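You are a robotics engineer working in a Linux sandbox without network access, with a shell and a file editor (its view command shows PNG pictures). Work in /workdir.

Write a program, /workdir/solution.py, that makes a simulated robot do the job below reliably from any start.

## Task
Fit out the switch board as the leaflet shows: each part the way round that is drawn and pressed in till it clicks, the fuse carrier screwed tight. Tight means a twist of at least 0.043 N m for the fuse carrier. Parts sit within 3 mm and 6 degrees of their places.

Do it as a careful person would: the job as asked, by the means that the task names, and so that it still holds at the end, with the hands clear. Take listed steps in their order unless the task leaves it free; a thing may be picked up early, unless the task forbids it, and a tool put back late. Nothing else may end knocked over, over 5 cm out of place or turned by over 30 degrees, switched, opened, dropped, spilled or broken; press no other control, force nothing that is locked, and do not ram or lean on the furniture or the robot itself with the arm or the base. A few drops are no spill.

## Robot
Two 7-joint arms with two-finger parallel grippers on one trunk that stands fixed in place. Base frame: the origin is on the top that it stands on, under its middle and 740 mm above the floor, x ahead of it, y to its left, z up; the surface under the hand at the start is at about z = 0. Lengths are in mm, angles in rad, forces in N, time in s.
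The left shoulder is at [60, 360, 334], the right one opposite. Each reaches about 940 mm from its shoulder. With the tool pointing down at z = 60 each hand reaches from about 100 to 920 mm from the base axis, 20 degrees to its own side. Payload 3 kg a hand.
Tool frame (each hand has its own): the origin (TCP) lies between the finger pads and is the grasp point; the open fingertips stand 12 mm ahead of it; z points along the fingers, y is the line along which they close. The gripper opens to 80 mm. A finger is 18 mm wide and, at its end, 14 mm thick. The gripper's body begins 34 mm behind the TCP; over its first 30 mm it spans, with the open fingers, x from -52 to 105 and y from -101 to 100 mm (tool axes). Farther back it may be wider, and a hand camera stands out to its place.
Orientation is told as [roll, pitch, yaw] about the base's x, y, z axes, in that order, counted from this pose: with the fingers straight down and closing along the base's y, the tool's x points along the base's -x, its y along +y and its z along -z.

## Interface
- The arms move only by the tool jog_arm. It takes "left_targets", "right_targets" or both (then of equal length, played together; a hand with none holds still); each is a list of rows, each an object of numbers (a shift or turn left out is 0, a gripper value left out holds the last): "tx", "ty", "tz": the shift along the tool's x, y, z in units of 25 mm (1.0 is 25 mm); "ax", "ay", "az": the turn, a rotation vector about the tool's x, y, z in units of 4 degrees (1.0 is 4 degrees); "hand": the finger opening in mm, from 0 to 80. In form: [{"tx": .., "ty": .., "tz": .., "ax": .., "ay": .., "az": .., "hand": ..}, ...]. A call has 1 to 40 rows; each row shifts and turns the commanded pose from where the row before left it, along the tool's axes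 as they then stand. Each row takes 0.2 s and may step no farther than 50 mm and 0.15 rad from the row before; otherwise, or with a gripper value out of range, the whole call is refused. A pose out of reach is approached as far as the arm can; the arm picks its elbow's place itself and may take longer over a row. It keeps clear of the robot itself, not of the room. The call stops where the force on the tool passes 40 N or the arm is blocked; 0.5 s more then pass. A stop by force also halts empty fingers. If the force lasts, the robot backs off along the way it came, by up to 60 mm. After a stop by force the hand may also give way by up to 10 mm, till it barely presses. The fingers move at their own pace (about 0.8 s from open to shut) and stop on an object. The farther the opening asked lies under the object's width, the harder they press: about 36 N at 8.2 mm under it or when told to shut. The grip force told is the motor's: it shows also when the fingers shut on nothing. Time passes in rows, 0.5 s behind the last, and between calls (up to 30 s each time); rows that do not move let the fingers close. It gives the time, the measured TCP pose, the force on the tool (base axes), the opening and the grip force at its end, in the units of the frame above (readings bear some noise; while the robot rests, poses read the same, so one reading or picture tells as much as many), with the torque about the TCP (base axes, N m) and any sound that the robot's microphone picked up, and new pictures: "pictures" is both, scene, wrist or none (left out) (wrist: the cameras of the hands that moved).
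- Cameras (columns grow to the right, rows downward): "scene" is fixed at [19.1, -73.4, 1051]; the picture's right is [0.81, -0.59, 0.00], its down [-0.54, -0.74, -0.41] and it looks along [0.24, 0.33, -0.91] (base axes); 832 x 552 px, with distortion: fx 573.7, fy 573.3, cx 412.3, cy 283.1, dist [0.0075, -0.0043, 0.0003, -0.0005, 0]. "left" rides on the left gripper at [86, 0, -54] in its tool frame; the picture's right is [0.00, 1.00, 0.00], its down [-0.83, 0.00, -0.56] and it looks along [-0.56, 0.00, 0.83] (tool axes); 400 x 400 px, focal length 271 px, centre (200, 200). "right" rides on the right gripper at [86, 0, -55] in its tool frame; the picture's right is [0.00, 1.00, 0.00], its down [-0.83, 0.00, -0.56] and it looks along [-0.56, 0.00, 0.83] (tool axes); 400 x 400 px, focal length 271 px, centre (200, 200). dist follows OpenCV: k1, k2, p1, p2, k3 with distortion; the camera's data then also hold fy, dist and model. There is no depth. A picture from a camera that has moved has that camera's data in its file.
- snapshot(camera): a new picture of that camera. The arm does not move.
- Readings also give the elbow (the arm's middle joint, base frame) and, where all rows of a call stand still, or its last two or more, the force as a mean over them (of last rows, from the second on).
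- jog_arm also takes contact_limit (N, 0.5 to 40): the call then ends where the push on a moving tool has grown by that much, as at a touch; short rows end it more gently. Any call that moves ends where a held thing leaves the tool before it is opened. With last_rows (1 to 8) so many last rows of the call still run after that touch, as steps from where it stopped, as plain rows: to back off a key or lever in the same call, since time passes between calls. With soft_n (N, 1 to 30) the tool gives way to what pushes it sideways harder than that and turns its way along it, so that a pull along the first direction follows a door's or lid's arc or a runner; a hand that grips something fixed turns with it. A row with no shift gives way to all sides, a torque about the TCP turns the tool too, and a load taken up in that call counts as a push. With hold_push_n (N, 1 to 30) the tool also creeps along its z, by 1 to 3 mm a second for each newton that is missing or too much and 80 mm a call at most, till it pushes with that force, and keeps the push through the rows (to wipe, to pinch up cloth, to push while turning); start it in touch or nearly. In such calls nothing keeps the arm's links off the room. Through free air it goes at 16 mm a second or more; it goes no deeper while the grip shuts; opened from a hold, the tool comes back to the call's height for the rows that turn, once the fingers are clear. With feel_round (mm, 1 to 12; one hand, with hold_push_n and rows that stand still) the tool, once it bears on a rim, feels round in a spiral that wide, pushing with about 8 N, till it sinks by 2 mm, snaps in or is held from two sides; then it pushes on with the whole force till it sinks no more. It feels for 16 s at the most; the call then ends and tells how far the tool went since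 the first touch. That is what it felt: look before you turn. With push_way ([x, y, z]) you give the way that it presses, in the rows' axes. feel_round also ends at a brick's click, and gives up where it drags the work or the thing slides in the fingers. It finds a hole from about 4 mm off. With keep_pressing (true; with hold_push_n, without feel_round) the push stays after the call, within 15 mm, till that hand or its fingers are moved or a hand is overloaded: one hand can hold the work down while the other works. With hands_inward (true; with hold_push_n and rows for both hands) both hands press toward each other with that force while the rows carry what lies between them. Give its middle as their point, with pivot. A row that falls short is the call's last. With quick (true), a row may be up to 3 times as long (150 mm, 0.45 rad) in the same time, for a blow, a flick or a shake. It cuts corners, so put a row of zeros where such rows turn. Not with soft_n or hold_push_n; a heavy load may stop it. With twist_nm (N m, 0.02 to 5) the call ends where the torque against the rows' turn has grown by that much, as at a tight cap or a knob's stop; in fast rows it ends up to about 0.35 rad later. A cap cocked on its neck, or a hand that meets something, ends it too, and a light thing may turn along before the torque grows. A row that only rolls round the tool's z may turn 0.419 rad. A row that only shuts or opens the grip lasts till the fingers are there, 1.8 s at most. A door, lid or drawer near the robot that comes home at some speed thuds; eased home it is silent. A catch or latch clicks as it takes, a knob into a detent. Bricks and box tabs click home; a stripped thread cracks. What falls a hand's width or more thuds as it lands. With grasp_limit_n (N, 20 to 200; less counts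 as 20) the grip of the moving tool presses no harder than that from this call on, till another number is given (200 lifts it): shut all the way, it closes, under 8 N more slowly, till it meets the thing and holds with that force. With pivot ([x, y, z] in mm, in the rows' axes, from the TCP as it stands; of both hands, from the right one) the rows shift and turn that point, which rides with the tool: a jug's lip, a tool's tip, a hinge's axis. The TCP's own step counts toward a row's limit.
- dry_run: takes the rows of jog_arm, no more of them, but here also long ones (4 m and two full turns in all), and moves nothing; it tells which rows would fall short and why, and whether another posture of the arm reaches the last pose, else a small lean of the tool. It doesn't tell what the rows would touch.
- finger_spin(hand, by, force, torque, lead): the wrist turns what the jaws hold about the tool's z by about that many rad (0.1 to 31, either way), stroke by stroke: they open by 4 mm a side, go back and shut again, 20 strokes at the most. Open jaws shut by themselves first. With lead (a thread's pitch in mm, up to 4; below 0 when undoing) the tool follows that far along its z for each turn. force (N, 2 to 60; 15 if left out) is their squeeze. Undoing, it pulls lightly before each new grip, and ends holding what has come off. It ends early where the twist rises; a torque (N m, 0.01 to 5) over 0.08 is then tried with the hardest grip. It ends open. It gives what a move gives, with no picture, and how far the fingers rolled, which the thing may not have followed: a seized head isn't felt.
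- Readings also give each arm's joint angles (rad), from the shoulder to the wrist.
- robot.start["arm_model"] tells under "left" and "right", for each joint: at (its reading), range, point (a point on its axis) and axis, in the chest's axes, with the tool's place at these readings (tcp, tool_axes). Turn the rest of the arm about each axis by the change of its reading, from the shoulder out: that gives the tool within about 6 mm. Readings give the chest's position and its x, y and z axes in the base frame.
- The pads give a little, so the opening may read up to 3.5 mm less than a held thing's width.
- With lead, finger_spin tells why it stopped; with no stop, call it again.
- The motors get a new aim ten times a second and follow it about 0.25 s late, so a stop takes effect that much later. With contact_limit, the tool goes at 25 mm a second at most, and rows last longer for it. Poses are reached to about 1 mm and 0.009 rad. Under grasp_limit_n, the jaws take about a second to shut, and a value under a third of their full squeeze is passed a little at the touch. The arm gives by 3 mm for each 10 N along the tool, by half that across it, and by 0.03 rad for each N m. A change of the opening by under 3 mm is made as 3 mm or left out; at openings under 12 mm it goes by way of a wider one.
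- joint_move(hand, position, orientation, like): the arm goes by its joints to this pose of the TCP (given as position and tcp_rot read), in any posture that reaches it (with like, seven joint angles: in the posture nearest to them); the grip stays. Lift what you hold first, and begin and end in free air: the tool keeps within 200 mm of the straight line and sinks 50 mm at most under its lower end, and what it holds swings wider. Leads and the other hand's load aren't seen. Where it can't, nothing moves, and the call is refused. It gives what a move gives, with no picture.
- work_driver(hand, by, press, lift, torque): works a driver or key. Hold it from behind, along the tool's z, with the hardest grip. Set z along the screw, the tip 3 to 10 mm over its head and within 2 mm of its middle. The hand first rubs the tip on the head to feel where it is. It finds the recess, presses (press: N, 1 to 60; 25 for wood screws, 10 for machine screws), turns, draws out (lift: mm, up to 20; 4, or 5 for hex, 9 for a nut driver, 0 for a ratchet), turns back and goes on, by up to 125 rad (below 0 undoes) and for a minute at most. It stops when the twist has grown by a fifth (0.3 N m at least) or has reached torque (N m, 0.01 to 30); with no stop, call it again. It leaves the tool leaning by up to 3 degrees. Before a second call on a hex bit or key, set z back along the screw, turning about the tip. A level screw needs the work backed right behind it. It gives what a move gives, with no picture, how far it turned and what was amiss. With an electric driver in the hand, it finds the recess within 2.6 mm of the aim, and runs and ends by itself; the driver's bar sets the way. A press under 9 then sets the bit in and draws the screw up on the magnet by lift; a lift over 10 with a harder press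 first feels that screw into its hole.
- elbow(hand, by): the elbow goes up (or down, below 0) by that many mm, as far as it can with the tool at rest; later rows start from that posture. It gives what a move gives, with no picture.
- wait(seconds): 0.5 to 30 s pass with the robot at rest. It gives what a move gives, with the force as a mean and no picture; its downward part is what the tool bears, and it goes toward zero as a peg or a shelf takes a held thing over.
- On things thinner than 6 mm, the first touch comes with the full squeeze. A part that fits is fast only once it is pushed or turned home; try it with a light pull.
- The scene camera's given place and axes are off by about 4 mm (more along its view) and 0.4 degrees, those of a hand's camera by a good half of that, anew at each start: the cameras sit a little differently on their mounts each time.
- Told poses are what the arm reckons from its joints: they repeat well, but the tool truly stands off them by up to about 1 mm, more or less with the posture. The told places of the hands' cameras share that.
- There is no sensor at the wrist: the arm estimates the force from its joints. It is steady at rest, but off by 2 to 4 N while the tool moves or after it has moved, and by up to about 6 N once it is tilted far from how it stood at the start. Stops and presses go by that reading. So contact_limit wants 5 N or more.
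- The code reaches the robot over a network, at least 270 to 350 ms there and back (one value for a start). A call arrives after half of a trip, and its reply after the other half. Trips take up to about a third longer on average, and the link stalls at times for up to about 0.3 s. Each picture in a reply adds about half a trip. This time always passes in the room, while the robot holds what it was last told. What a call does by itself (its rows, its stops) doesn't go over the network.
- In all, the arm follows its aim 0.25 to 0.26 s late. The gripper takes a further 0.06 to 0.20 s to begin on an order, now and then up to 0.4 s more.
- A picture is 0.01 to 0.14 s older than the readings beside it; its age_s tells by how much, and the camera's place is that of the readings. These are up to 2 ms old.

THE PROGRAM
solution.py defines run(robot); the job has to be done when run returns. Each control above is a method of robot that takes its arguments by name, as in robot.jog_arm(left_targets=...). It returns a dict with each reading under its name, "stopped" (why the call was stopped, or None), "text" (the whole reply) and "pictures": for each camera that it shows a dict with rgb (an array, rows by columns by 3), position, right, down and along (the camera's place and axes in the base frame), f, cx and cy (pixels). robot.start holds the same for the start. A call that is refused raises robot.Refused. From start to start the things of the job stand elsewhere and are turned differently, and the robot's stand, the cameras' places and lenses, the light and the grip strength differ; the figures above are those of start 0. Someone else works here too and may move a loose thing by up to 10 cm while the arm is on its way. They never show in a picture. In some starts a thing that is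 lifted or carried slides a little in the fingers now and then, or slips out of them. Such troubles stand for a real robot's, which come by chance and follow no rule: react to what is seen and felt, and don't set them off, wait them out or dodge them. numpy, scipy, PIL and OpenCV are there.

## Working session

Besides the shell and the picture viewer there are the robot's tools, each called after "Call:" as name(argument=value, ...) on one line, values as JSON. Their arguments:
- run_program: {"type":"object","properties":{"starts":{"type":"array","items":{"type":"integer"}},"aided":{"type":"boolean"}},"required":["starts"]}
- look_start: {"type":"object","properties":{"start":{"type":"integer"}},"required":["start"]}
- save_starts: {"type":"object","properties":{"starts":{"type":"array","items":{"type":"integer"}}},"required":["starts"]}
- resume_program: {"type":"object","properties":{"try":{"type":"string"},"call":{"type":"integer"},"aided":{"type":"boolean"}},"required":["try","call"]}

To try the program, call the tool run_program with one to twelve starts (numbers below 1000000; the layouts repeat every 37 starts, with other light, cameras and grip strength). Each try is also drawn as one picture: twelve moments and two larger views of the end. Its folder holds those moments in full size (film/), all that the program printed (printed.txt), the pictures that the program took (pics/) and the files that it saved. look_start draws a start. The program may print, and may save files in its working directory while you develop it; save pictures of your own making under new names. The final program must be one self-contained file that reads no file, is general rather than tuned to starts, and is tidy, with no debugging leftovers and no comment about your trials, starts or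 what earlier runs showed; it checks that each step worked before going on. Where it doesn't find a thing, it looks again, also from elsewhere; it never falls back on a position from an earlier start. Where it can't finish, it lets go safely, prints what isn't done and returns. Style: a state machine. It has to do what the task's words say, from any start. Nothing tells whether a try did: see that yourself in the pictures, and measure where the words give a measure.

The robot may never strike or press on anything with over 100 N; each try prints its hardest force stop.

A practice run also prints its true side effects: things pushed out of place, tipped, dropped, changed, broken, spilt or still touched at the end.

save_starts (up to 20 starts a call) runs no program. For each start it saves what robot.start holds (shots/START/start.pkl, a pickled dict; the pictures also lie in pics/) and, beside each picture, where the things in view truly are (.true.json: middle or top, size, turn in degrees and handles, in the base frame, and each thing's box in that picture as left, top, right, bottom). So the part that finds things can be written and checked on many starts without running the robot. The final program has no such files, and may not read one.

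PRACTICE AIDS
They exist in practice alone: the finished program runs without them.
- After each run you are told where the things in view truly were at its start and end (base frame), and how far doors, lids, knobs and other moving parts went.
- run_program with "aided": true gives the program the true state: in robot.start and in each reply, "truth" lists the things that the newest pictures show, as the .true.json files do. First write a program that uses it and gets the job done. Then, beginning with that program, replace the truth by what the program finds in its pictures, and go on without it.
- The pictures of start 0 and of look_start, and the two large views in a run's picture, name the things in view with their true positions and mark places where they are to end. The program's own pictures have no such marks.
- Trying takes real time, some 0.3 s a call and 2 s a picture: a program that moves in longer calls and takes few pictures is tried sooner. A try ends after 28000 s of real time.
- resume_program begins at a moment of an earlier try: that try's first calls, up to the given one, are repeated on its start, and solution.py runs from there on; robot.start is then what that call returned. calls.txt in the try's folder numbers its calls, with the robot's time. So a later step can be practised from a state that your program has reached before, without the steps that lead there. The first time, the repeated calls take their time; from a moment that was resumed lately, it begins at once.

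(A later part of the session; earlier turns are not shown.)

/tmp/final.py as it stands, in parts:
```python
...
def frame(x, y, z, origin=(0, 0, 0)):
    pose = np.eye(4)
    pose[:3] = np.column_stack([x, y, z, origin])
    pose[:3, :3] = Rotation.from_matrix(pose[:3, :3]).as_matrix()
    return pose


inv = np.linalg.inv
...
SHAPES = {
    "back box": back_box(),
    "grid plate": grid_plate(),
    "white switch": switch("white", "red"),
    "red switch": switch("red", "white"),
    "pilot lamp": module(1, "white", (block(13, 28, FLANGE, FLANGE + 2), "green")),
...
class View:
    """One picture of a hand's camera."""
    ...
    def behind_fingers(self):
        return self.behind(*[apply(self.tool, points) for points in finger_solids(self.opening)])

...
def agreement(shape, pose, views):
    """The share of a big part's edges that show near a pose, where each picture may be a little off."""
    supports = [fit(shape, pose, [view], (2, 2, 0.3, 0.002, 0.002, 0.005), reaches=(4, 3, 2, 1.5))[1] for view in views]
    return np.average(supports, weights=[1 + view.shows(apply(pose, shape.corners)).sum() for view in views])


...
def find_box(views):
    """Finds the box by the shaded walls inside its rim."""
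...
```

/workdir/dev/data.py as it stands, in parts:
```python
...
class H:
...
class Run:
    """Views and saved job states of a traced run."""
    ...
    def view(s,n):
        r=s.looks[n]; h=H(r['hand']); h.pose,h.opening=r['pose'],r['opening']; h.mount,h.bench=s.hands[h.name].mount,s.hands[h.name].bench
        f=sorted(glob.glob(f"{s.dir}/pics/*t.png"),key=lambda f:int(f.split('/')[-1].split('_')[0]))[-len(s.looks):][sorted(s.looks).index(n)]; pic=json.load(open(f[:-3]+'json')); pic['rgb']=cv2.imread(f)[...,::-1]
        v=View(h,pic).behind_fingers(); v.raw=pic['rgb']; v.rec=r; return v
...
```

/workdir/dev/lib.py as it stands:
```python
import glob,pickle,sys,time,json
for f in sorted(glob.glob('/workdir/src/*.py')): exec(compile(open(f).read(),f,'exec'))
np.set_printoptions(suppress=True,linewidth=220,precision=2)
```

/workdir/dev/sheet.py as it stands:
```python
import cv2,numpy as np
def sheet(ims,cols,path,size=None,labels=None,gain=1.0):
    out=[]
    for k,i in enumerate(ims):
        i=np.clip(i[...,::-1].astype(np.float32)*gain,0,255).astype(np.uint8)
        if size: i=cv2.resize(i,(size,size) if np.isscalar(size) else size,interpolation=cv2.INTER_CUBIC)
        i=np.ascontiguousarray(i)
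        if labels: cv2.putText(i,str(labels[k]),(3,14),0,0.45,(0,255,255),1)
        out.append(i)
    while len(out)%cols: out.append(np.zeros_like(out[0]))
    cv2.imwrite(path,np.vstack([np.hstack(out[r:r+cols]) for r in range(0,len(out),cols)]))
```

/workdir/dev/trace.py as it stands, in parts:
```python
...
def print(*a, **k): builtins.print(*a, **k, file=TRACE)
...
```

```bash
cd /workdir && cat src/25_room.py
```

```text
# ----------------------------------------------------------------------------
# What lies on the bench
# ----------------------------------------------------------------------------

class Obstacle:
    """A box with rounded edges."""

    def __init__(self, pose, half, rounding=0.0):
        self.pose, self.half, self.rounding = pose, np.asarray(half, float), rounding

    @classmethod
    def between(cls, low, high, rounding=0.0, pose=np.eye(4)):
        return cls(pose @ shift(*np.add(low, high) / 2), np.subtract(high, low) / 2, rounding)

    def distance(self, points):
        beyond = abs((points - self.pose[:3, 3]) @ self.pose[:3, :3]) - self.half
        return norm(np.maximum(beyond, 0)) + np.minimum(beyond.max(-1), 0) - self.rounding

    def hides(self, points, eye):
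        """Whether it stands between the eye and each point."""
        start, half = apply(inv(self.pose), eye), self.half + 0.8 * self.rounding
        rays = (points - eye) @ self.pose[:3, :3] + 1e-9
        near, far = (-start - np.sign(rays) * half) / rays, (-start + np.sign(rays) * half) / rays
        return np.maximum(near.max(-1), 0) < np.minimum(far.min(-1), 1)

    def corners(self):
        return apply(self.pose, np.array(list(itertools.product((-1, 1), repeat=3))) * self.half)


def robot_body(shoulders):
    """The camera mast and the arms' feet, with the berth that the robot gives them."""
    parts = [Obstacle.between((0, 0, -50), (0, 0, 20), 52), Obstacle.between((-80, -25, 85), (70, 25, 106), 2),
             Obstacle.between((-2000, -20, 100), (15, 20, 2000), 14)]
    for x, y, _ in shoulders:
        parts += [Obstacle.between((x, y, 58), (x, y, 220), 101),
                  Obstacle.between((x - 150, y - 92, -50), (x + 25, y + 92, 22), 4),
                  Obstacle.between((x - 150, y - 70, 0), (x, y + 70, 130), 14)]
    return parts


def leaflet(foot, width=420.0):
    """An A3 sheet that leans back from the middle of its foot."""
    return Obstacle.between((0, -width / 2, -170), (300, width / 2, 0), pose=foot @ turn(Y, -63.5 * DEG))


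class Thing:
    """One part of the job, and where it was seen last.

    It is sure once its face has been seen from near by, and askew if it lies or leans on something else.
    """

    def __init__(self, kind, pose):
        self.kind, self.shape, self.pose, self.sure, self.askew = kind, SHAPES[kind], pose, False, False

    @property
    def middle(self):
        return apply(self.pose, self.shape.middle)

    def obstacle(self):
        return Obstacle.between(self.shape.low, self.shape.high, pose=self.pose)

    def pieces(self):
        return [Obstacle.between(points.min(0), points.max(0), pose=self.pose) for points, _ in self.shape.solids]

    def follow(self, views, least):
        """Refines its pose; tells whether the pictures show it there."""
        guess = self.pose if self.askew else rested(self.shape, self.pose, self.middle)
        slack, backdrop = ((3, 3, 2, 0.04, 0.04, 0.1), None) if self.askew else (ON_BENCH, "table")
        options = {"reaches": (8, 6, 4, 3, 2, 1.5, 1.5), "backdrop": backdrop}
        pose, match = fit(self.shape, guess, views, slack, **options)
        if self.kind in BIG_PARTS[1:] and match < 0.68:
            slots_off = [guess, *[pose @ shift(k * PITCH) for k in (-2, -1, 1, 2)]]
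            pose, match = best_fit(self.shape, slots_off, views, slack, **options)
        if self.kind in SMALL_PARTS and not self.askew:
            _, match, pose = max(examine(lookalikes(self.kind), pose, views).values(), key=lambda found: found.match)
            pose = nearest([pose @ spin for spin in spins(4)], guess)
        if match > least:
            self.pose = pose
        return match > least


Finding = collections.namedtuple("Finding", "score match pose")
ON_BENCH, ANYHOW = (6, 6, 0.3, 0.002, 0.002, 0.2), (6, 6, 6, 0.2, 0.2, 0.2)
BIG_PARTS = ["back box", "grid plate", "board"]
MODULES = ["white switch"] * 4 + ["fan regulator", "socket", "red switch", "pilot lamp", "fuse holder", "charging port"]
SMALL_PARTS = MODULES + ["fuse carrier", "knob", "fuse stand"]
LOOKALIKES = [("white switch", "pilot lamp"), ("socket", "fan regulator"), ("red switch",), ("charging port",),
              ("fuse holder",), ("knob",), ("fuse carrier",), ("fuse stand",)]
MODULE_RESTS = [np.eye(4), turn(Y, -86 * DEG), turn(X, 83 * DEG), turn(X, np.pi)]
WAYS_ROUND = {"socket": 4, "fan regulator": 4, "white switch": 2, "red switch": 2, "fuse holder": 2}
RESTS = {"knob": [np.eye(4), turn(Y, -np.pi / 2)], "fuse carrier": [turn(Y, -np.pi / 2), turn(X, np.pi)],
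         "fuse stand": [np.eye(4)]}


def lookalikes(kind):
    return next((group for group in LOOKALIKES if kind in group), ())


def rested(shape, rotation, place):
    """The pose of a shape, turned so, that lies on the bench with its middle over a place."""
    x, y, _ = apply(rotation, shape.middle)
    return shift(place[0] - x, place[1] - y, -apply(rotation, shape.corners)[:, 2].min()) @ rotation


def spins(count):
    return [turn(Z, 2 * np.pi * k / count) for k in range(count)]


def nearest(poses, other):
    """The pose that is turned most like another."""
    return min(poses, key=lambda pose: norm(twist(pose, other)[3:]))


def tell_apart(kinds, pose, views, surround=0.0):
    """For each of some parts with one outline: (score, quality, pose) of the way round that fits best."""
    guesses = [(kind, pose @ spin) for kind in kinds for spin in spins(WAYS_ROUND.get(kind, 1))]
    scores, areas = rate_guesses([(SHAPES[kind], pose) for kind, pose in guesses], views, 0.6, surround)
    return {guesses[i][0]: (scores[i, 0], scores[i, 0] / areas[i], guesses[i][1]) for i in np.argsort(scores[:, 0])}


def face_match(shape, pose, view):
    """How well the markings on a module's face match a picture, whatever shadows lie on it: from -1 to 1."""
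    x, y = np.meshgrid(np.arange(shape.low[0] + 2, shape.high[0] - 2, 0.5), np.arange(-20.5, 20.6, 0.5))
    points, eye = np.stack([x, y, np.full_like(x, FLANGE)], -1), apply(inv(pose), view.eye)
    paints = shape.cast(eye, points.reshape(-1, 3) - eye)[1]
    drawn = np.reshape([PAINTS[paint][0] for paint in paints], points.shape)
    shown, seen = view.tints_at(apply(pose, points))
    details = [gaussian_filter(tint, (1, 1, 0)) - gaussian_filter(tint, (12, 12, 0)) for tint in (drawn, shown)]
    drawn, shown = (unit((detail[seen] * (0.5, 1, 1)).ravel()) for detail in details)
    return drawn @ shown


def bore_down(pose, views):
    """The knob's pose, turned end for end if need be so that its black bore lies in its underside."""
    rings = np.array([disc(diameter, 0, 0)[:16] for diameter in (3, 17)])
    vote, flipped = 0.0, pose @ shift(z=15) @ turn(X, np.pi)
    for view, (side, underside) in itertools.product(views, ((1, pose), (-1, flipped))):
        tint, seen = view.tints_at(apply(underside, rings))
        facing = max(-underside[:3, 2] @ unit(view.eye - underside[:3, 3]) - 0.2, 0)
        vote += side * seen.all() * facing * (np.diff(np.median(tint[..., 0], 1))[0] - 0.25) / gap(view.camera, pose)
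    return pose if vote >= 0 else rested(SHAPES["knob"], flipped, apply(pose, 7.5 * Z))


def along_fuse(pose, views):
    """The carrier's pose, turned about its cap if need be to where the pictures show the fuse's thin grey streak."""
    cap, votes = shift(*apply(pose, 7.5 * Z)), np.zeros(72)
    poses = np.array([cap @ spin @ inv(cap) @ pose for spin in spins(len(votes))])
    fuses = np.array([apply(each, np.outer(np.arange(-19.5, -3, 1.5), Z)) for each in poses])
    for view in views:
        beside = 6 * unit(np.cross(poses[:, None, :3, 2], fuses - view.eye))
        tint, seen = (np.array(lines) for lines in zip(*[view.tints_at(fuses + k * beside) for k in (0, -1, 1)]))
        grey = tint[..., 2] - tint[..., 1]
        votes += (np.clip(grey[0] - np.maximum(grey[1:].max(0), -0.1) - 0.04, 0, 0.25) * seen.all(0)).sum(1)
    return poses[votes.argmax()] if votes.max() > 1.5 * votes[0] + 0.2 else pose


def examine(kinds, guess, views, surround=0.0):
    """For each of some parts with one outline: how its paints and its edges match, and its pose."""
    findings = {}
    guess = along_fuse(guess, views) if "fuse carrier" in kinds else guess
    for kind, (score, quality, pose) in tell_apart(kinds, guess, views, surround).items():
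        shape = SHAPES[kind]
        pose = rested(shape, pose, apply(pose, shape.middle))
        pose, support = fit(shape, pose, views, ON_BENCH, reaches=(4, 3, 2, 1.5, 1.5))
        findings[kind] = Finding(score * (1 + support), min(1.25 * support, (support + quality) / 2),
                                 bore_down(pose, views) if kind == "knob" else pose)
    return findings


def identify(place, views, span=15.0):
    """What may lie near a place: the best finding for each kind of part."""
    steps = np.arange(-span - 16, span + 17, 2.0)
    patch = np.stack(np.broadcast_arrays(place[0] + steps, place[1] + steps[:, None], 12.0), -1)
    seen = [view.tints_at(patch) for view in views]
    area = {paint: 4 * max(((likeness(tint, paint) > np.maximum(likeness(tint, "table"), 0.3)) & clear).sum()
                           for tint, clear in seen) for paint in PAINTS}
    guesses = []
    for group in LOOKALIKES:
        shape = SHAPES[group[0]]
        if all(area[paint] > least for paint, least in shape.telltales.items()):
            for rest in RESTS.get(group[0], MODULE_RESTS):
                yaws = np.arange(0, 180 if abs(rest[2, 2]) > 0.9 else 360, 15) * DEG
                guesses += [(group, rested(shape, turn(Z, yaw) @ rest, place)) for yaw in yaws]
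    if not guesses:
        return {}
    steps = np.arange(-span, span + 1, 2.0)
    offsets = np.array([(x, y, 0) for x in steps for y in steps])
    scores, areas = rate_guesses([(SHAPES[group[0]], pose) for group, pose in guesses], views, 1.8, 0.6, offsets)
    best, results = scores.max(1) * (scores.max(1) > np.maximum(0.7 * scores.max(), 0.15 * areas)), {}
    for _ in range(4):
        i = best.argmax()
        if best[i] <= 0:
            break
        group, pose = guesses[i]
        for k, (kinds, other) in enumerate(guesses):
            if kinds == group and np.allclose(other[2], pose[2]):
                best[k] *= 0.9 if norm(twist(other, pose)[3:]) > 0.6 else 0
        pose = shift(*offsets[scores[i].argmax()]) @ pose
        pose, _ = fit(SHAPES[group[0]], pose, views, ON_BENCH, reaches=(4, 3, 2))
        for kind, found in examine(group, pose, views, 0.6).items():
            if found.score > results.get(kind, (0,))[0]:
                results[kind] = found
    return results


def identify_askew(kind, place, views):
    """The best finding for a part that lies anyhow near a place."""
    shape, ranks = SHAPES[kind], np.arange(100)
    rotations = [turn(Z, 2.4 * k) @ turn(Y, np.arccos(1 - (k + 0.5) / 50)) @ turn(Z, spin * DEG)
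                 for k in ranks for spin in (range(0, 180, 20) if kind in MODULES else [0])]
    guesses = [(shape, shift(*place) @ rotation @ shift(*-shape.middle)) for rotation in rotations]
    offsets = np.array(list(itertools.product(np.arange(-12, 13, 3.0), repeat=3)))
    scores, _ = rate_guesses(guesses, views, 2.0, 0.4, offsets)
    fits = [fit(shape, shift(*offsets[scores[i].argmax()]) @ guesses[i][1], views, ANYHOW, backdrop=None)
            for i in np.argsort(-scores.max(1))[:16]]
    scores, areas = rate_guesses([(shape, pose) for pose, _ in fits], views, 0.8, 0.4)
    return max((Finding(score * support, (support + score / area) / 2, pose)
                for (pose, support), score, area in zip(fits, scores[:, 0], areas)), key=lambda found: found.score)


def best_of(results):
    return max(results, key=lambda kind: results[kind][0])


class Chart:
    """Pictures laid flat on a level plane over the bench."""

    CELL = 3.0
    XS, YS = np.arange(-30, 720, CELL), np.arange(-500, 960, CELL)

    def __init__(self, views, height, screens=()):
        self.points = np.stack(np.broadcast_arrays(self.XS[:, None], self.YS, height), -1)
        self.tints, self.seen = (np.array(layers) for layers in zip(*[view.tints_at(self.points) for view in views]))
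        for view, seen in zip(views, self.seen):
            behind = view.eye + (self.points - view.eye) * view.eye[2] / (view.eye[2] - height)
            for screen in screens:
                seen[seen] = ~screen.hides(behind[seen], view.eye)
        self.known = self.seen.any(0)

    def like(self, paint):
        values = np.zeros(self.seen.shape, np.float32)
        values[self.seen] = likeness(self.tints[self.seen], paint)
        return values

    def mean(self, values):
        return np.float32((values * self.seen).sum(0) / np.maximum(self.seen.sum(0), 1))

    def values_at(self, values, points):
        return sample(np.float32(values), (points[..., 1::-1] - (self.YS[0], self.XS[0])) / self.CELL)

    def bare(self):
        """Where any picture shows the bench."""
        table = self.like("table")
        shares = table / np.maximum(np.maximum(table, self.like("tan")), 0.4)
        return np.max([cv2.GaussianBlur(share, (0, 0), 0.8) for share in shares], 0) > 0.6

    def search(self, values, pattern, radius, yaws):
        """The best match of a turned pattern at each cell, from -1 to 1, and its turn."""
        steps = np.arange(-int(radius / self.CELL), int(radius / self.CELL) + 1) * self.CELL
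        x, y = np.meshgrid(steps, steps, indexing="ij")
        scores = []
        for yaw in yaws:
            weights = np.float32(pattern(x * np.cos(yaw) + y * np.sin(yaw), y * np.cos(yaw) - x * np.sin(yaw)))
            weights /= 2 * np.where(weights > 0, weights[weights > 0].sum(), -weights[weights < 0].sum())
            scores.append(cv2.filter2D(np.float32(values), -1, weights, borderType=cv2.BORDER_CONSTANT))
        return np.max(scores, 0), yaws[np.argmax(scores, 0)]

    def peaks(self, scores, least, apart):
        """Cells of the best scores, best first."""
        scores = scores.copy()
        while scores.max() > least:
            cell = np.unravel_index(scores.argmax(), scores.shape)
            yield cell
            scores[norm(self.points - self.points[cell]) < apart] = least


def beyond_plate(u, v):
    return np.maximum(abs(u) - PLATE_SIZE[0] / 2, abs(v) - PLATE_SIZE[1] / 2)


def agreement(shape, pose, views):
    """The share of a big part's edges that show near a pose, where each picture may be a little off."""
    supports = [fit(shape, pose, [view], (2, 2, 0.3, 0.002, 0.002, 0.005), reaches=(4, 3, 2, 1.5))[1] for view in views]
    return np.average(supports, weights=[1 + view.shows(apply(pose, shape.corners)).sum() for view in views])


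def locate(shape, chart, values, pattern, views, height, tilts=(np.eye(4),), slack=ON_BENCH):
    """The pose of the box, the plate or the board among the likely places in a chart, or None."""
    scores, yaws = chart.search(values, pattern, 135, np.arange(0, 180, 3) * DEG)
    found = []
    for cell in itertools.islice(chart.peaks(scores, 0.1, 15), 4):
< truncated lines 292-308 >
    return locate(SHAPES["back box"], chart, (2.0 * shaded - 1) * chart.known, rim, views, 0)


def find_plate(shape, views, height, **options):
    """Finds the plate, loose or fitted, by its grey face at this height."""
    chart, top = Chart(views, height), DECK * (shape is not SHAPES["grid plate"])

    def face(u, v):
        beyond = beyond_plate(u, v)
        slots = (abs(abs(v) - ROW) < BODY_LENGTH / 2) & (abs(u) < 3 * PITCH)
        return np.where(beyond < 0, ~slots, -1.0 * (beyond < 10))

    grey = (chart.tints[..., 0] > -0.1) & (chart.tints[..., 1] - chart.tints[..., 2] < -0.28)
    pose = locate(shape, chart, chart.mean(2.0 * grey - 1), face, views, height - top, **options)
    return None if pose is None else arrow_way(raised(pose, top), views) @ shift(z=-top)


def find_loose_plate(views):
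    """Finds the plate on the bench, or else lying or leaning on the box."""
    shape, thick = SHAPES["grid plate"], PLATE_THICK + RIM
    tilts = [turn(X, a * DEG) @ turn(Y, b * DEG) for a in (-14, 0, 14) for b in (-14, 0, 14)]
    searches = itertools.chain([find_plate(shape, views, thick)], (
        find_plate(shape, views, thick + lift, tilts=tilts, slack=ANYHOW) for lift in (BOX_HEIGHT, 30, 12)))
    return next((pose for pose in searches if pose is not None), None)


def arrow_way(pose, views):
    """The plate's pose, turned if need be so that its y runs the way of the arrow: the head is the wider end."""
    x, y = np.meshgrid(np.arange(-10, 10.1, 0.5), np.arange(-8, 8.1, 0.5))
    points = np.stack([x, y, np.full_like(x, PRINT / 2)], -1)
    arrow = 1.0 * (SHAPES["grid plate"].colour_at(points.reshape(-1, 3)) == "red").reshape(x.shape)
    vote = 0.0
    for view in views:
        tint, seen = view.tints_at(apply(pose, points))
        vote += seen.all() * (tint[..., 1] * (arrow - arrow[::-1])).sum() / gap(view.camera, pose) ** 3
    return pose if vote >= 0 else pose @ turn(Z, np.pi)


class Room:
    """What stands where, and how far the board is fitted out."""

    def __init__(self, shoulders, camera):
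        self.body = robot_body(shoulders)
        self.walls = [Obstacle.between((725, -2000, 0), (2000, 2000, 2000)), Obstacle(shift(*camera), (0, 0, 0), 90),
                      Obstacle.between((-2000, -2000, 0), (2000, -610, 2000)),
                      Obstacle.between((-2000, -2000, 0), (-350, 2000, 2000))]
        self.leaflets = [leaflet(shift(440), 3000)]
        self.neighbour = Obstacle.between((0, -600, 0), (725, 2000, 115))
        self.edge = self.base = None
        self.things, self.clutter, self.bumps, self.fallen = [], [], [], set()
        self.done = 0

    @property
    def steps(self):
        """The leaflet's steps that are still to do."""
        return STEPS[self.done:]

    def furniture(self):
        return self.body + self.walls + self.leaflets + [self.neighbour] + self.clutter

    def obstacles(self, ignore=()):
        """All that is in the way; piece by piece if a thing that lies on something else is to be taken."""
        finely = any(thing.askew for thing in ignore)
        return self.furniture() + [box for thing in self.things if thing not in ignore
                                   for box in (thing.pieces() if finely else [thing.obstacle()])]

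    def chart_furniture(self, views):
        """Finds the leaflets and the edge to the neighbouring bench."""
        chart = Chart(views, 0.0, self.body + [thing.obstacle() for thing in self.things])
        bare = chart.bare()
        shares = bare.sum(0) / np.maximum(chart.known.sum(0), 1)
        ends = chart.YS[(shares < 0.12) & (chart.known.sum(0) > 60) & (chart.YS > 300)]
        self.edge = edge = ends[0] if len(ends) else chart.YS[-1]
        self.neighbour = Obstacle.between((0, edge + 46, 0), (725, 2000, 115))
        self.leaflets = [leaflet(shift(430, edge + 1100), 2000)]

        def foot(u, v):
            before, beside = (u < 0) & (u > -15), (u > 0) & (u < 70) & (abs(v) < 240)
            return np.where(abs(v) < 210, ((u > 0) & (u < 50)) - 1.0 * before, -0.7 * beside)

        chart.known[:, chart.YS > edge - 10] = False
        scores, yaws = chart.search(chart.known * (1 - 2.0 * bare), foot, 240, np.arange(-8, 8.1, 1) * DEG)
        seen = cv2.blur(np.float32(chart.known), (int(420 / chart.CELL), 3), borderType=cv2.BORDER_CONSTANT)
        scores *= (abs(chart.points[..., 0] - 500) < 110) * (chart.points[..., 1] < edge) / np.maximum(seen, 0.3) ** 0.5
        offsets = np.arange(-450, 451, chart.CELL)
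        band = np.stack(np.broadcast_arrays(np.arange(8, 40, chart.CELL)[:, None], offsets, 0.0), -1)
        for cell in chart.peaks(scores, 0.36, 400):
            line = shift(*chart.points[cell]) @ turn(Z, yaws[cell])
            covered = chart.values_at(chart.known * (1 - 4.0 * bare), apply(line, band)).mean(0)
            fits = np.convolve(covered, np.ones(int(420 / chart.CELL)), "same") - abs(offsets) / 200
            self.leaflets.append(leaflet(line @ shift(y=offsets[fits.argmax()])))

    def screens(self):
        """What may hide a small part from a camera."""
        return self.body + self.leaflets + [thing.obstacle() for thing in self.things if thing.kind in BIG_PARTS]

    def in_sight(self, place, views, count):
        """The nearest of the pictures that show a place and its surroundings."""
        ring = place + 22 * np.array([X, -X, Y, -Y, 0.5 * Z])
        ranked = []
        for view in views:
            free = view.shows(ring) & ~np.any([screen.hides(ring, view.eye) for screen in self.screens()], 0)
            if free[-1] and free.sum() >= 3:
                ranked.append((norm(view.eye - place) + 150 * (~free).sum(), view))
        return [view for _, view in sorted(ranked, key=lambda pair: pair[0])[:count]]

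    def past_screens(self, view, thing):
        """A picture without the big things that hide some of a small one."""
        corners = thing.obstacle().corners()
        return view.behind(*[other.obstacle().corners() for other in self.things if other.kind in BIG_PARTS
                             and other is not thing and other.obstacle().hides(corners, view.eye).sum() > 1
                             and thing.kind in SMALL_PARTS])

    def read_face(self, thing, view):
        """Settles a module's kind and way round by its face; a lookalike that bore that name takes the other."""
        wanted = [step.kind for step in self.steps]
        readings = [(face_match(SHAPES[kind], thing.pose @ spin, view), kind, thing.pose @ spin)
                    for kind in lookalikes(thing.kind) if kind in wanted and kind in MODULES
                    for spin in spins(WAYS_ROUND.get(kind, 1))]
        match, kind, pose = max(readings, key=lambda reading: reading[0], default=(0, None, None))
        if match > 0.5:
            twins = [other for other in self.things if other.kind == kind != thing.kind]
            if len(twins) >= wanted.count(kind):
                other = min(twins, key=lambda twin: twin.sure)
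                other.kind, other.shape, other.sure = thing.kind, thing.shape, False
            thing.kind, thing.shape, thing.pose, thing.sure = kind, SHAPES[kind], pose, True

    def plausible(self, results):
        """Those findings that match well enough and lie in nothing else."""
        return {kind: found for kind, found in results.items() if found.match > 0.4 and all(
            screen.distance(Thing(kind, found.pose).middle) + screen.rounding / 4 > 3 for screen in self.screens())}

    def near(self, place):
        """The things that may have been moved from, or to, a place; all of them if none is given."""
        return [thing for thing in self.things if place is None or thing.obstacle().distance(place) < 120]

    def find_big_parts(self, views, held, place=None):
        """Follows the box and the plate, or the board that they make, and looks for them afresh where that fails."""
        joined = self.base is not None and self.base.kind == "board"
        for kind in ["board"] if joined else BIG_PARTS[:2]:
            thing = next((thing for thing in self.things + held if thing.kind == kind), None)
            if thing is not None:
                good = [view for view in views if view.shows(apply(thing.pose, thing.shape.corners)).mean() > 0.5]
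                if thing not in self.near(place) or not good or thing.follow(good, 0.5):
                    continue
            if kind == "back box":
                pose = find_box(views)
            else:
                pose = find_plate(self.base.shape, views, DECK) if joined else find_loose_plate(views)
            if pose is None:
                continue
            if thing is None:
                thing = self.base if joined else Thing(kind, pose)
                self.things.append(thing)
            thing.pose = nearest([pose @ spin for spin in spins(2)], thing.pose) if self.done > 1 else pose
            thing.askew = abs(pose - rested(thing.shape, pose, thing.middle)).max() > 4 or pose[2, 2] < 0.999
            self.base = self.base if kind == "grid plate" else thing

    def find_small_parts(self, views, held, place=None):
        """Drops the parts that are gone from their places and looks for all that are missing."""
        for thing in self.near(place):
            good = [view for view in self.in_sight(thing.middle, views, 3) if norm(view.eye - thing.middle) < 400]
            if thing.kind in SMALL_PARTS and good and not thing.follow(good, 0.33):
                doubted = place is not None and norm((thing.middle - place)[:2]) < 30
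                if doubted or any(view.shows_bench(thing.middle) for view in good):
                    self.things.remove(thing)
        others = self.chart_parts(views, self.missing(held), place)
        for kind in self.fallen & set(self.missing(held)):
            self.find_fallen(kind, views)
        return others

    def missing(self, held):
        known = collections.Counter(each.kind for each in self.things + held + STEPS[:self.done])
        return list((collections.Counter(SMALL_PARTS) - known).elements())

    def find_fallen(self, kind, views):
        """Looks for a part in any pose on or beside the other things, where its paints show unexplained."""
        views = [view.against(self.things, self.furniture()) for view in views]
        spans = (20, 670), (-480, self.edge), (6, 96)
        points = np.stack(np.meshgrid(*[np.arange(*span, 4.0) for span in spans]), -1)
        flat, votes = points.reshape(len(points), -1, 3), np.zeros(points.shape[:3], np.float32)
        for view in views:
            alike = np.max([likeness(view.tints(), paint) for paint in SHAPES[kind].telltales], 0)
            strange, pixels = np.float32(alike > view.explained + 0.1), view.project(flat)
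            seen = (sample(view.open, pixels) > 0.99) & (sample(view.depth, pixels) > norm(flat - view.eye))
            votes += (seen * (sample(strange, pixels) - 0.35)).reshape(votes.shape)
        votes = gaussian_filter(votes, 1.5)
        points, votes = points[votes > 0.2], votes[votes > 0.2]
        votes *= np.min([thing.obstacle().distance(points) for thing in self.things], 0) < 22
        for box in self.furniture() + [thing.obstacle() for thing in self.things if thing.kind in SMALL_PARTS]:
            votes[box.distance(points) < 4] = 0
        findings = []
        while len(findings) < 5 and votes.any():
            place = points[votes.argmax()]
            votes[norm(points - place) < 22] = 0
            near = [view for view in views if view.shows(place[None])[0]
                    and sample(view.depth, view.project(place[None, None]))[0, 0] > norm(place - view.eye)]
            if len(near) > 1:
                findings.append(identify_askew(kind, place, sorted(near, key=lambda view: norm(place - view.eye))[:3]))
        findings = [found for found in findings if found.match > 0.4 and self.has_space(Thing(kind, found.pose))]
        found = max(findings, key=lambda found: found.score, default=None)
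        if found:
            self.things.append(Thing(kind, found.pose))
            self.things[-1].askew = True

    def has_space(self, thing):
        """Whether a thing would stick neither in the bench nor in another."""
        spokes = apply(thing.pose, thing.shape.bulk) - thing.middle
        core = thing.middle + np.vstack([share * spokes for share in (0, 0.4, 0.75)])
        return core[:, 2].min() > 0 and all((other.shape.colour_at(apply(inv(other.pose), core)) == "table").all()
                                            for other in self.things)

    def chart_parts(self, views, kinds, place=None):
        """Adds those of the wanted small parts that the pictures show; gives the boxes round all else."""
        chart = Chart(views, 10.0, self.screens())
        x, y = chart.points[..., 0], chart.points[..., 1]
        taken = chart.known & ~chart.bare() & (y < self.edge - 5) & (x > 20) & (x < 670)
        for thing in self.things:
            taken &= thing.obstacle().distance(chart.points) > 8
        blobs = cv2.GaussianBlur(np.float32(taken), (0, 0), 2.5) - 0.6 * cv2.GaussianBlur(np.float32(taken), (0, 0), 9)
        blobs *= (y > -420) & (place is None or norm(chart.points - place) < 260)
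        sightings = []
        for cell in chart.peaks(blobs, 0.12, 34):
            near = self.in_sight(chart.points[cell], views, 3)
            results = self.plausible(identify(chart.points[cell], near)) if near else {}
            if results:
                kind = best_of(results)
                sightings.append((results[kind].score, Thing(kind, results[kind].pose).middle, results))
        places, distinct = [thing.middle for thing in self.things], []
        for _, middle, results in sorted(sightings, key=lambda sighting: -sighting[0]):
            if all(norm(middle - other) > 28 for other in places):
                places.append(middle)
                distinct.append(results)
        values = np.array([[results[kind].score * results[kind].match ** 2 if kind in results else 0 for kind in kinds]
                           for results in distinct]).reshape(len(distinct), len(kinds))
        for i, j in zip(*linear_sum_assignment(values, maximize=True)):
            if values[i, j] > 0:
                self.things.append(Thing(kinds[j], distinct[i][kinds[j]].pose))
                taken &= self.things[-1].obstacle().distance(chart.points) > 12
                self.clutter = [box for box in self.clutter if box.distance(self.things[-1].middle) > 0
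                                or box.half.max() > 40 or kinds[j] in self.fallen]
        count, labels = cv2.connectedComponents(cv2.morphologyEx(np.uint8(taken), cv2.MORPH_OPEN, np.ones((3, 3))))
        boxes = [cv2.minAreaRect(np.float32(chart.points[labels == label][:, :2])) for label in range(1, count)]
        return [Obstacle(shift(*middle) @ turn(Z, angle * DEG), (*np.add(size, 4) / 2, 22))
                for middle, size, angle in boxes]
```

```bash
cd /workdir && sed -n 288,312p src/25_room.py; cat src/20_vision.py
```

```text
    """The pose of the box, the plate or the board among the likely places in a chart, or None."""
    scores, yaws = chart.search(values, pattern, 135, np.arange(0, 180, 3) * DEG)
    found = []
    for cell in itertools.islice(chart.peaks(scores, 0.1, 15), 4):
        guess = shift(*chart.points[cell][:2], height) @ turn(Z, yaws[cell])
        near = [view for view in views if view.shows(apply(guess, shape.corners)).mean() > 0.2]
        if near:
            found += [(*fit(shape, guess @ tilt @ half, near, slack), near) for tilt in tilts for half in spins(2)]
    pose, _, near = max(found, key=lambda result: result[1], default=(None, 0, []))
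    return pose if near and agreement(shape, pose, near) > 0.47 else None


def find_box(views):
    """Finds the box by the shaded walls inside its rim."""
    chart = Chart(views, BOX_HEIGHT)
    brightness, red, blue = np.moveaxis(chart.tints, -1, 0)
    shaded = (chart.seen & (brightness < -0.6) & (red - blue > 0.15)).any(0)

    def rim(u, v):
        beyond = beyond_plate(u, v)
        return 1.0 * ((beyond < -WALL) & (beyond > -WALL - 9)) - ((beyond > 3 - WALL) & (beyond < -1))

    return locate(SHAPES["back box"], chart, (2.0 * shaded - 1) * chart.known, rim, views, 0)


# ----------------------------------------------------------------------------
# Pictures
# ----------------------------------------------------------------------------

# The tints that each paint passes through: lit, shaded, then in gloss or bounced light.
# A tint is three logarithms relative to the bench: brightness, red to green, blue to green.
PAINTS = {
    "table": ((0.2, 0.01, -0.01), (-0.55, 0.03, -0.03), (-0.3, -0.07, 0.07), (0.1, -0.06, 0.06)),
    "wood": ((-0.08, 0.06, 0.0), (-1.05, 0.23, -0.3), (-1.6, 0.1, 0.0), (-2.3, 0.0, 0.14)),
    "tan": ((0.4, -0.01, -0.17), (-0.65, 0.09, -0.3)),
    "dark": ((-0.3, -0.23, 0.23), (-1.4, -0.11, 0.09), (-1.9, 0.0, 0.0), (-1.15, 0.02, -0.03)),
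    "grey": ((0.5, -0.25, 0.25), (-0.6, -0.2, 0.18)),
    "steel": ((0.6, -0.2, 0.18), (-0.1, -0.19, 0.15)),
    "white": ((0.95, -0.22, 0.2), (-0.1, -0.16, 0.13), (0.3, -0.22, 0.2)),
    "red": ((0.1, 0.8, 0.17), (-0.75, 0.95, -0.05)),
    "blue": ((0.15, -0.6, 0.75), (-0.85, -0.45, 0.68)),
    "green": ((-0.2, -0.85, -0.35), (-0.95, -0.72, -0.55), (-0.85, -0.65, -0.22), (0.1, -0.45, 0.05)),
    "orange": ((0.3, 0.39, -0.55), (-0.6, 0.47, -0.8), (-1.05, 0.5, -0.86), (-0.1, 0.38, -0.45)),
    "yellow": ((0.4, -0.07, -0.65), (-0.7, 0.0, -0.58)),
}


def tints(rgb):
    logs = np.log(rgb + 6.0)
    return np.stack([np.log(rgb.mean(-1) + 6.0), logs[..., 0] - logs[..., 1], logs[..., 2] - logs[..., 1]], -1)


def likeness(tint, paint):
    """How well tints match a paint in any light, from 0 to 1."""
    stops = np.float32(PAINTS[paint])
    vivid = norm(stops[:2, 1:].mean(0) - (-0.2, 0.18))
    spread = np.float32([0.17, *[0.05 + 0.16 * max(vivid - 0.3, 0)] * 2])
    squares = np.inf
    for start, end in zip(stops, stops[1:]):
        offset, span = (tint - start) / spread, (end - start) / spread
        offset -= np.clip(offset @ span / (span @ span), 0, 1)[..., None] * span
        squares = np.minimum(squares, (offset ** 2).sum(-1))
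    return (1 + squares / 6) ** -2.5


def sample(image, pixels):
    """An image's values at an array of (column, row) places; 0 outside."""
    return cv2.remap(image, np.float32(pixels), None, cv2.INTER_LINEAR)


def fill_hull(image, pixels, value):
    cv2.fillConvexPoly(image, cv2.convexHull(np.int32(np.clip(pixels, -2000, 2000) * 16)), value, shift=4)


class View:
    """One picture of a hand's camera."""

    def __init__(self, hand, picture):
        self.hand, self.tool, self.opening = hand, hand.pose, hand.opening
        self.told = frame(picture["right"], picture["down"], picture["along"], picture["position"])
        self.focal, self.centre = picture["f"], np.array([picture["cx"], picture["cy"]]) - 0.5
        self.image = cv2.GaussianBlur(np.float32(picture["rgb"]), (0, 0), 0.7)
        self.clear = np.ones(self.image.shape[:2], np.float32)
        self.depth = self.explained = self.open = None

    @property
    def camera(self):
        return self.told @ self.hand.mount

    @property
    def eye(self):
        return self.camera[:3, 3]

    def project(self, points):
        local = apply(inv(self.camera), points)
        return local[..., :2] / np.maximum(local[..., 2:], 1.0) * self.focal + self.centre

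    def behind(self, *solids):
        """This picture without what convex solids hide."""
        mask, view = np.ones_like(self.clear), copy.copy(self)
        for points in solids:
            fill_hull(mask, self.project(points), 0)
        view.clear = self.clear * cv2.erode(mask, np.ones((5, 5)))
        return view

    def behind_fingers(self):
        return self.behind(*[apply(self.tool, points) for points in finger_solids(self.opening)])

    def against(self, things, furniture):
        """This picture with the depth of what each pixel should show, how well it does, and where no furniture is."""
        view, size = copy.copy(self), self.clear.shape
        pixels = np.indices(size).reshape(2, -1)[::-1].T
        rays = unit(np.c_[(pixels - self.centre) / self.focal, np.ones(len(pixels))]) @ self.camera[:3, :3].T
        depth, paints = self.eye[2] / np.maximum(-rays[:, 2], 0.01), np.full(len(rays), "table", "U8")
        for thing in things:
            met = np.flatnonzero(thing.obstacle().hides(self.eye + rays * depth[:, None], self.eye))
            for some in np.array_split(met, len(met) // 3000 + 1):
                reach, paint, _ = thing.shape.cast(apply(inv(thing.pose), self.eye), rays[some] @ thing.pose[:3, :3])
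                nearer = reach < depth[some]
                depth[some[nearer]], paints[some[nearer]] = reach[nearer], paint[nearer]
        tint, paints = self.tints(), paints.reshape(size)
        covered = np.any([box.hides(self.eye + rays * depth[:, None], self.eye) for box in furniture], 0)
        view.depth = np.float32(depth.reshape(size))
        view.open = self.clear * ~covered.reshape(size)
        view.explained = np.max([likeness(tint, paint) * cv2.dilate(np.uint8(paints == paint), np.ones((3, 3)))
                                 for paint in PAINTS], 0)
        return view

    def tints(self):
        return tints(self.image) - np.float32(self.hand.bench)

    def shows(self, points):
        return sample(self.clear, self.project(points)[None])[0] > 0.99

    def tints_at(self, points):
        """Tints relative to the bench at a grid of points, and which of them are in sight."""
        pixels = self.project(points)
        return tints(sample(self.image, pixels)) - np.float32(self.hand.bench), sample(self.clear, pixels) > 0.99

    def shows_bench(self, place):
        tint, _ = self.tints_at(place + np.array([[X, -X, Y, -Y]]) * 3)
        return likeness(tint, "table").min() > 0.4

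    def shade(self, paints, upward):
        """The colours that faces of these paints should have, by how far they face upward."""
        lit, shaded = np.array([PAINTS[paint][:2] for paint in paints]).reshape(-1, 2, 3).transpose(1, 0, 2)
        tint = shaded + (lit - shaded) * np.clip(upward, 0, 1)[:, None] + self.hand.bench
        ratios = np.exp(tint[:, [1, 1, 2]] * (1, 0, 1))
        return ratios / ratios.mean(1, keepdims=True) * np.exp(tint[:, :1])


def bench_tint(views):
    """The tint of the bench before the robot, as one camera sees it."""
    points = np.stack(np.broadcast_arrays(np.arange(140, 430, 4.0)[:, None], np.arange(-330, 360, 4.0), 0.0), -1)
    pixels = [view.project(points) for view in views]
    tint = np.vstack([tints(sample(view.image, at))[sample(view.clear, at) > 0.99] for view, at in zip(views, pixels)])
    warmth = tint[:, 1] - tint[:, 2]
    return np.median(tint[abs(warmth - np.percentile(warmth, 60)) < 0.13], 0)


def calibrate(hand, views):
    """Learns how a hand's camera sees the bench, and from the finger pads how it sits on its mount."""
    hand.bench, hand.mount = bench_tint(views), np.eye(4)
    view = copy.copy(views[0])
    view.image, view.clear = np.median([each.image for each in views], 0), np.ones_like(view.clear)
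    starts = [view.tool @ shift(x, y) for x in (-5, 0, 5) for y in (-3, 3)]
    pose, _ = best_fit(PADS, starts, [view], (8, 8, 8, 1e-4, 1e-4, 1e-4), view.tool, (14, 9, 5, 3, 2, 2), "white")
    pose, support = fit(PADS, pose, [view], (3, 3, 3, 0.003, 0.003, 0.003), view.tool, (2, 2), "white")
    if support > 0.45:
        hand.mount = inv(view.told) @ view.tool @ inv(pose) @ view.told


def find_edges(shape, pose, view, reach, backdrop):
    """For each edge point in sight: where it is, how far off it shows (px), how clearly, and px per mm of shift."""
    eye = apply(inv(pose), view.eye)
    point, tangent, n1, n2 = shape.edges.transpose(1, 0, 2)
    rays = point - eye
    across = unit(np.cross(rays, tangent))
    sharp = ((n1 * n2).sum(1) < 0.8) | ((rays * n1).sum(1) * (rays * n2).sum(1) < 0)
    chosen = sharp & view.shows(apply(pose, point)) & (abs((unit(rays) * tangent).sum(1)) < 0.95)
    chosen[chosen] = shape.cast(eye, rays[chosen])[0] > 1 - 0.15 / norm(rays[chosen])
    point, across, rays = point[chosen], across[chosen], rays[chosen]
    if not len(point):
        return np.zeros((0, 3)), np.zeros(0), np.zeros(0), np.zeros((0, 3))
    colours, outline = [], False
    for side in (-0.3, 0.3):
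        depth, paints, normals = shape.cast(eye, rays + side * across)
        missed = np.isinf(depth)
        colours.append(view.shade(np.where(missed, backdrop or "table", paints),
                                  np.where(missed, 0.75, normals @ pose[2, :3])))
        outline = outline | missed
    step = colours[1] - colours[0]
    hue = colours[1] / colours[1].mean(1, keepdims=True) - colours[0] / colours[0].mean(1, keepdims=True)
    step = np.where((outline & (norm(hue) > 0.55))[:, None], 50 * hue, step)
    unsure = (outline & (backdrop is None)) | (norm(step) < 15)
    useful = outline | ~unsure
    places = apply(pose, point)
    pixels = view.project(places)
    rates = np.stack([view.project(places + 0.01 * axis) - pixels for axis in (X, Y, Z)], 1) / 0.01
    along = unit(np.einsum("ni,nij->nj", tangent[chosen] @ pose[:3, :3].T, rates))
    normal = along[:, ::-1] * (-1, 1)
    normal *= np.sign(np.einsum("ni,nij,nj->n", across @ pose[:3, :3].T, rates, normal))[:, None]
    offsets = np.arange(-reach - 1, reach + 1.01, 0.5)
    line = pixels[:, None] + normal[:, None] * offsets[:, None]
    profile = sum(sample(view.image, line + k * along[:, None]) for k in (-1, 0, 1)) / 3
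    slope = profile[:, 2:] - profile[:, :-2]
    slope = np.where(unsure[:, None], norm(slope), (slope * unit(step)[:, None]).sum(-1))
    before, middle, after, offsets = slope[:, :-2], slope[:, 1:-1], slope[:, 2:], offsets[2:-2]
    peaks = np.where((middle >= before) & (middle > after), np.maximum(middle, 0), 0)
    best = np.arange(len(peaks)), (peaks * np.exp(-(offsets / reach) ** 2)).argmax(1)
    fine = 0.25 * (before - after)[best] / np.minimum((before - 2 * middle + after)[best], -1e-6)
    useful &= sample(view.clear, line).min(1) > 0.99
    found = (places, offsets[best[1]] + np.clip(fine, -0.25, 0.25), np.minimum(peaks[best] / 12, 1) ** 2,
             np.einsum("nij,nj->ni", rates, normal))
    return tuple(values[useful] for values in found)


def fit(shape, guess, views, slack, axes=np.eye(4), reaches=(6, 4, 3, 2, 2, 1.5, 1.5), backdrop="table"):
    """The pose near a guess whose edges match the pictures, and the share of edges that do.

    slack tells how far the guess may be off along and about the given axes.
    """
    pivot = axes.copy()
    pivot[:3, 3] = apply(guess, shape.middle)
    stiffness, change, pose, support = 1 / np.square(slack), np.zeros(6), guess, 0.0
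    for reach in reaches:
        found = [find_edges(shape, pose, view, reach, backdrop) for view in views]
        places, offsets, clearness, rates = (np.concatenate(column) for column in zip(*found))
        if len(places) < 8:
            return guess, 0.0
        rates = rates @ pivot[:3, :3]
        jacobian = np.c_[rates, np.cross(apply(inv(pivot), places) - change[:3], rates)]
        step = np.zeros(6)
        for scale in (reach / 2, reach / 3, reach / 4):
            weighted = jacobian.T * clearness / (1 + ((offsets - jacobian @ step) / scale) ** 2)
            step = np.linalg.solve(weighted @ jacobian + np.diag(stiffness), weighted @ offsets - stiffness * change)
        change += step
        pose = moved(pivot, change) @ inv(pivot) @ guess
        support = np.mean((abs(offsets - jacobian @ step) < 0.8) & (clearness > 0.1))
    return pose, support


def best_fit(shape, guesses, *arguments, **options):
    return max((fit(shape, guess, *arguments, **options) for guess in guesses), key=lambda result: result[1])


def rate_guesses(guesses, views, cell, surround, offsets=np.zeros((1, 3)), radius=40.0):
    """How well painted (shape, pose) guesses, shifted by each offset, match the pictures.

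    Gives the matching area in mm^2 (less what contradicts), and the area of each guess.
    surround tells how much it counts that the backdrop shows round a guess.
    """
    middle = np.mean([apply(pose, shape.middle) for shape, pose in guesses], 0)
    paints = ["table", *sorted({paint for shape, _ in guesses for _, paint in shape.solids})]
    half = int(radius / cell)
    wide = half + int(norm(offsets).max() / cell) + 1
    scores, areas = np.zeros((len(guesses), len(offsets))), np.zeros(len(guesses))
    for view in views:
        ahead = unit(middle - view.eye)
        right = unit(np.cross(view.camera[:3, 1], ahead))
        sight, distance = frame(right, np.cross(ahead, right), ahead, view.eye), norm(middle - view.eye)
        steps = np.arange(-wide, wide + 1) * cell
        patch = apply(sight, np.stack(np.broadcast_arrays(steps, steps[:, None], distance), -1))
        tint, seen = view.tints_at(patch)
        likes = np.array([likeness(tint, paint) for paint in paints])
        if view.explained is not None:
            likes[0] = sample(view.explained, view.project(patch))
            seen &= sample(view.depth, view.project(patch)) > distance - 10
        likes /= np.maximum(likes.max(0), 0.25)
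        gains = likes - likes[0] - (1 - np.maximum(likes, likes[0])) / 2
        gains[0] = surround * (likes[0] - 1)
        windows = np.lib.stride_tricks.sliding_window_view(np.float32(gains * seen), (2 * half + 1,) * 2, (1, 2))
        column, row = np.round(offsets @ sight[:3, :2] / cell).astype(int).T + wide - half
        labels = np.zeros((len(guesses), 2 * half + 1, 2 * half + 1), np.uint8)
        for label, (shape, pose) in zip(labels, guesses):
            placing = inv(sight) @ pose
            height = inv(placing)[2, 3]
            for points, paint in sorted(shape.solids, key=lambda solid: -abs(solid[0][:, 2].mean() - height)):
                local = apply(placing, points)
                fill_hull(label, local[:, :2] / local[:, 2:] * distance / cell + half, paints.index(paint) + 1)
            label[(cv2.dilate(label, np.ones((2 * round(3 / cell) + 1,) * 2)) > 0) & (label == 0)] = 1
        for k, window in enumerate(windows):
            scores += np.float32(labels == k + 1).reshape(len(labels), -1) @ window[row, column].reshape(len(row), -1).T
        areas += (labels > 1).sum((1, 2))
    return scores * cell ** 2 / len(views), areas * cell ** 2 / len(views)
```

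```bash
cd /workdir && cat runs/057_start227/pics/126_left.json; echo; grep -n "back box\|BOX_\|PLATE_\|DECK\|RIM" src/10_parts.py
```

```text
{"position": [298.9, 103.2, 134.1], "right": [0.6844, 0.7291, -0.0111], "down": [0.6057, -0.5599, 0.5655], "along": [0.406, -0.3937, -0.8247], "f": 271.0, "cx": 200.0, "cy": 200.0, "age_s": 0.029}
76:PLATE_SIZE, PLATE_THICK, RIM = (184.0, 160.0), 8.0, 8.0
77:BOX_HEIGHT, WALL = 50.0, 12.0
78:DECK = BOX_HEIGHT + PLATE_THICK
108:    lower, upper = walls(*PLATE_SIZE, WALL, 6, BOX_HEIGHT - 3), walls(*PLATE_SIZE, WALL - 2, 6, BOX_HEIGHT)
109:    solids = [block(*PLATE_SIZE, 0, 6)] + [np.vstack(pair) for pair in zip(lower, upper)]
114:    width, length = PLATE_SIZE
115:    slot, rib, z0 = SLOT, 3.0, -PLATE_THICK
124:    rim = walls(width - 2 * WALL - 1, length - 2 * WALL - 1, 4, z0 - RIM, z0)
129:    "back box": back_box(),
```

```bash
cd /workdir && cat > dev/u227.py <<'EOF'
exec(open('dev/data.py').read())
R=Run('058_start227')
# camera-in-tool from the traced run
cit={}
for n,r in R.looks.items():
    if r['hand'] not in cit:
        v=R.view(n); cit[r['hand']]=inv(v.tool)@v.told
def uview(name,opening=80,d='runs/057_start227'):
    hn=name.split('_')[1]; pic=json.load(open(f'{d}/pics/{name}.json')); pic['rgb']=cv2.imread(f'{d}/pics/{name}.png')[...,::-1]
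    h=H(hn); h.mount,h.bench=R.hands[hn].mount,R.hands[hn].bench
    h.pose=frame(pic['right'],pic['down'],pic['along'],pic['position'])@inv(cit[hn]); h.opening=opening
    return View(h,pic).behind_fingers()
def desc(T): return (T[:3,3].round(1), round(np.degrees(np.arctan2(T[1,0],T[0,0])),1), 'tilt',round(np.degrees(np.arccos(min(1,abs(T[2,2])))),1))
if __name__=='__main__':
    for grp in ['043_right 046_right','071_right 073_right','077_right 079_right','096_right 098_right','106_right','134_right 136_right 138_right','161_right 163_right 166_right','201_right 203_right 205_right','226_right 228_right 230_right','250_right 252_right 255_right','279_right 281_right 283_right','301_right 303_right 305_right','319_right 321_right 323_right','337_right 339_right 341_right','354_right 356_right 358_right']:
        vs=[uview(n) for n in grp.split()]
        T=find_box(vs)
        print(grp, None if T is None else (desc(T), round(agreement(SHAPES['back box'],T,vs),2)))
    for n in '124_left 126_left 143_left 145_left 185_left 187_left 210_left 212_left 235_left 237_left 275_left 290_left 292_left 309_left 311_left 327_left 329_left 345_left 347_left 362_left 364_left'.split():
        v=uview(n,30); print(n, desc(v.tool))
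EOF
python3 dev/u227.py
```

```text
043_right 046_right None
071_right 073_right ((array([418.2, 428.3,   0.2]), np.float64(-90.0), 'tilt', np.float64(0.1)), np.float64(0.78))
077_right 079_right None
096_right 098_right None
106_right None
134_right 136_right 138_right None
161_right 163_right 166_right None
201_right 203_right 205_right None
226_right 228_right 230_right None
250_right 252_right 255_right None
279_right 281_right 283_right None
301_right 303_right 305_right None
319_right 321_right 323_right None
337_right 339_right 341_right None
354_right 356_right 358_right None
124_left (array([358.6,  42.5, 126.5]), np.float64(135.2), 'tilt', np.float64(0.3))
126_left (array([360.8,  43.9,  79.6]), np.float64(136.8), 'tilt', np.float64(0.7))
143_left (array([342.4,  59.4, 126.6]), np.float64(-43.1), 'tilt', np.float64(0.3))
145_left (array([342.8,  61.1,  79.1]), np.float64(-43.1), 'tilt', np.float64(1.2))
185_left (array([343. ,  60.7, 126.8]), np.float64(-43.4), 'tilt', np.float64(0.1))
187_left (array([342. ,  58.3,  79.9]), np.float64(-41.4), 'tilt', np.float64(0.6))
210_left (array([341.8,  58.6, 126.8]), np.float64(-41.5), 'tilt', np.float64(0.2))
212_left (array([342.3,  59. ,  79.9]), np.float64(-41.4), 'tilt', np.float64(2.9))
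235_left (array([342. ,  59.3, 126.1]), np.float64(-41.3), 'tilt', np.float64(3.2))
237_left (array([342.8,  58.5,  78.9]), np.float64(-41.2), 'tilt', np.float64(6.9))
275_left (array([341.9,  58.9, 126.7]), np.float64(-41.1), 'tilt', np.float64(0.5))
290_left (array([341.1,  59.5, 125.7]), np.float64(-41.7), 'tilt', np.float64(3.4))
292_left (array([341.3,  60.2,  78.8]), np.float64(-41.2), 'tilt', np.float64(5.9))
309_left (array([360.5,  43.9, 124.9]), np.float64(138.5), 'tilt', np.float64(6.1))
311_left (array([361.7,  42.7,  79.6]), np.float64(138.4), 'tilt', np.float64(2.5))
327_left (array([340.6,  59.2, 125.6]), np.float64(-41.8), 'tilt', np.float64(2.2))
329_left (array([341.7,  59.1,  79.3]), np.float64(-41.5), 'tilt', np.float64(7.3))
345_left (array([361.6,  44.2, 125.2]), np.float64(138.6), 'tilt', np.float64(7.2))
347_left (array([361. ,  42.8,  78.6]), np.float64(138.5), 'tilt', np.float64(5.5))
362_left (array([340.9,  59.7, 126. ]), np.float64(-41.6), 'tilt', np.float64(5.0))
364_left (array([341.8,  60.2,  78.5]), np.float64(-41.6), 'tilt', np.float64(6.8))
```

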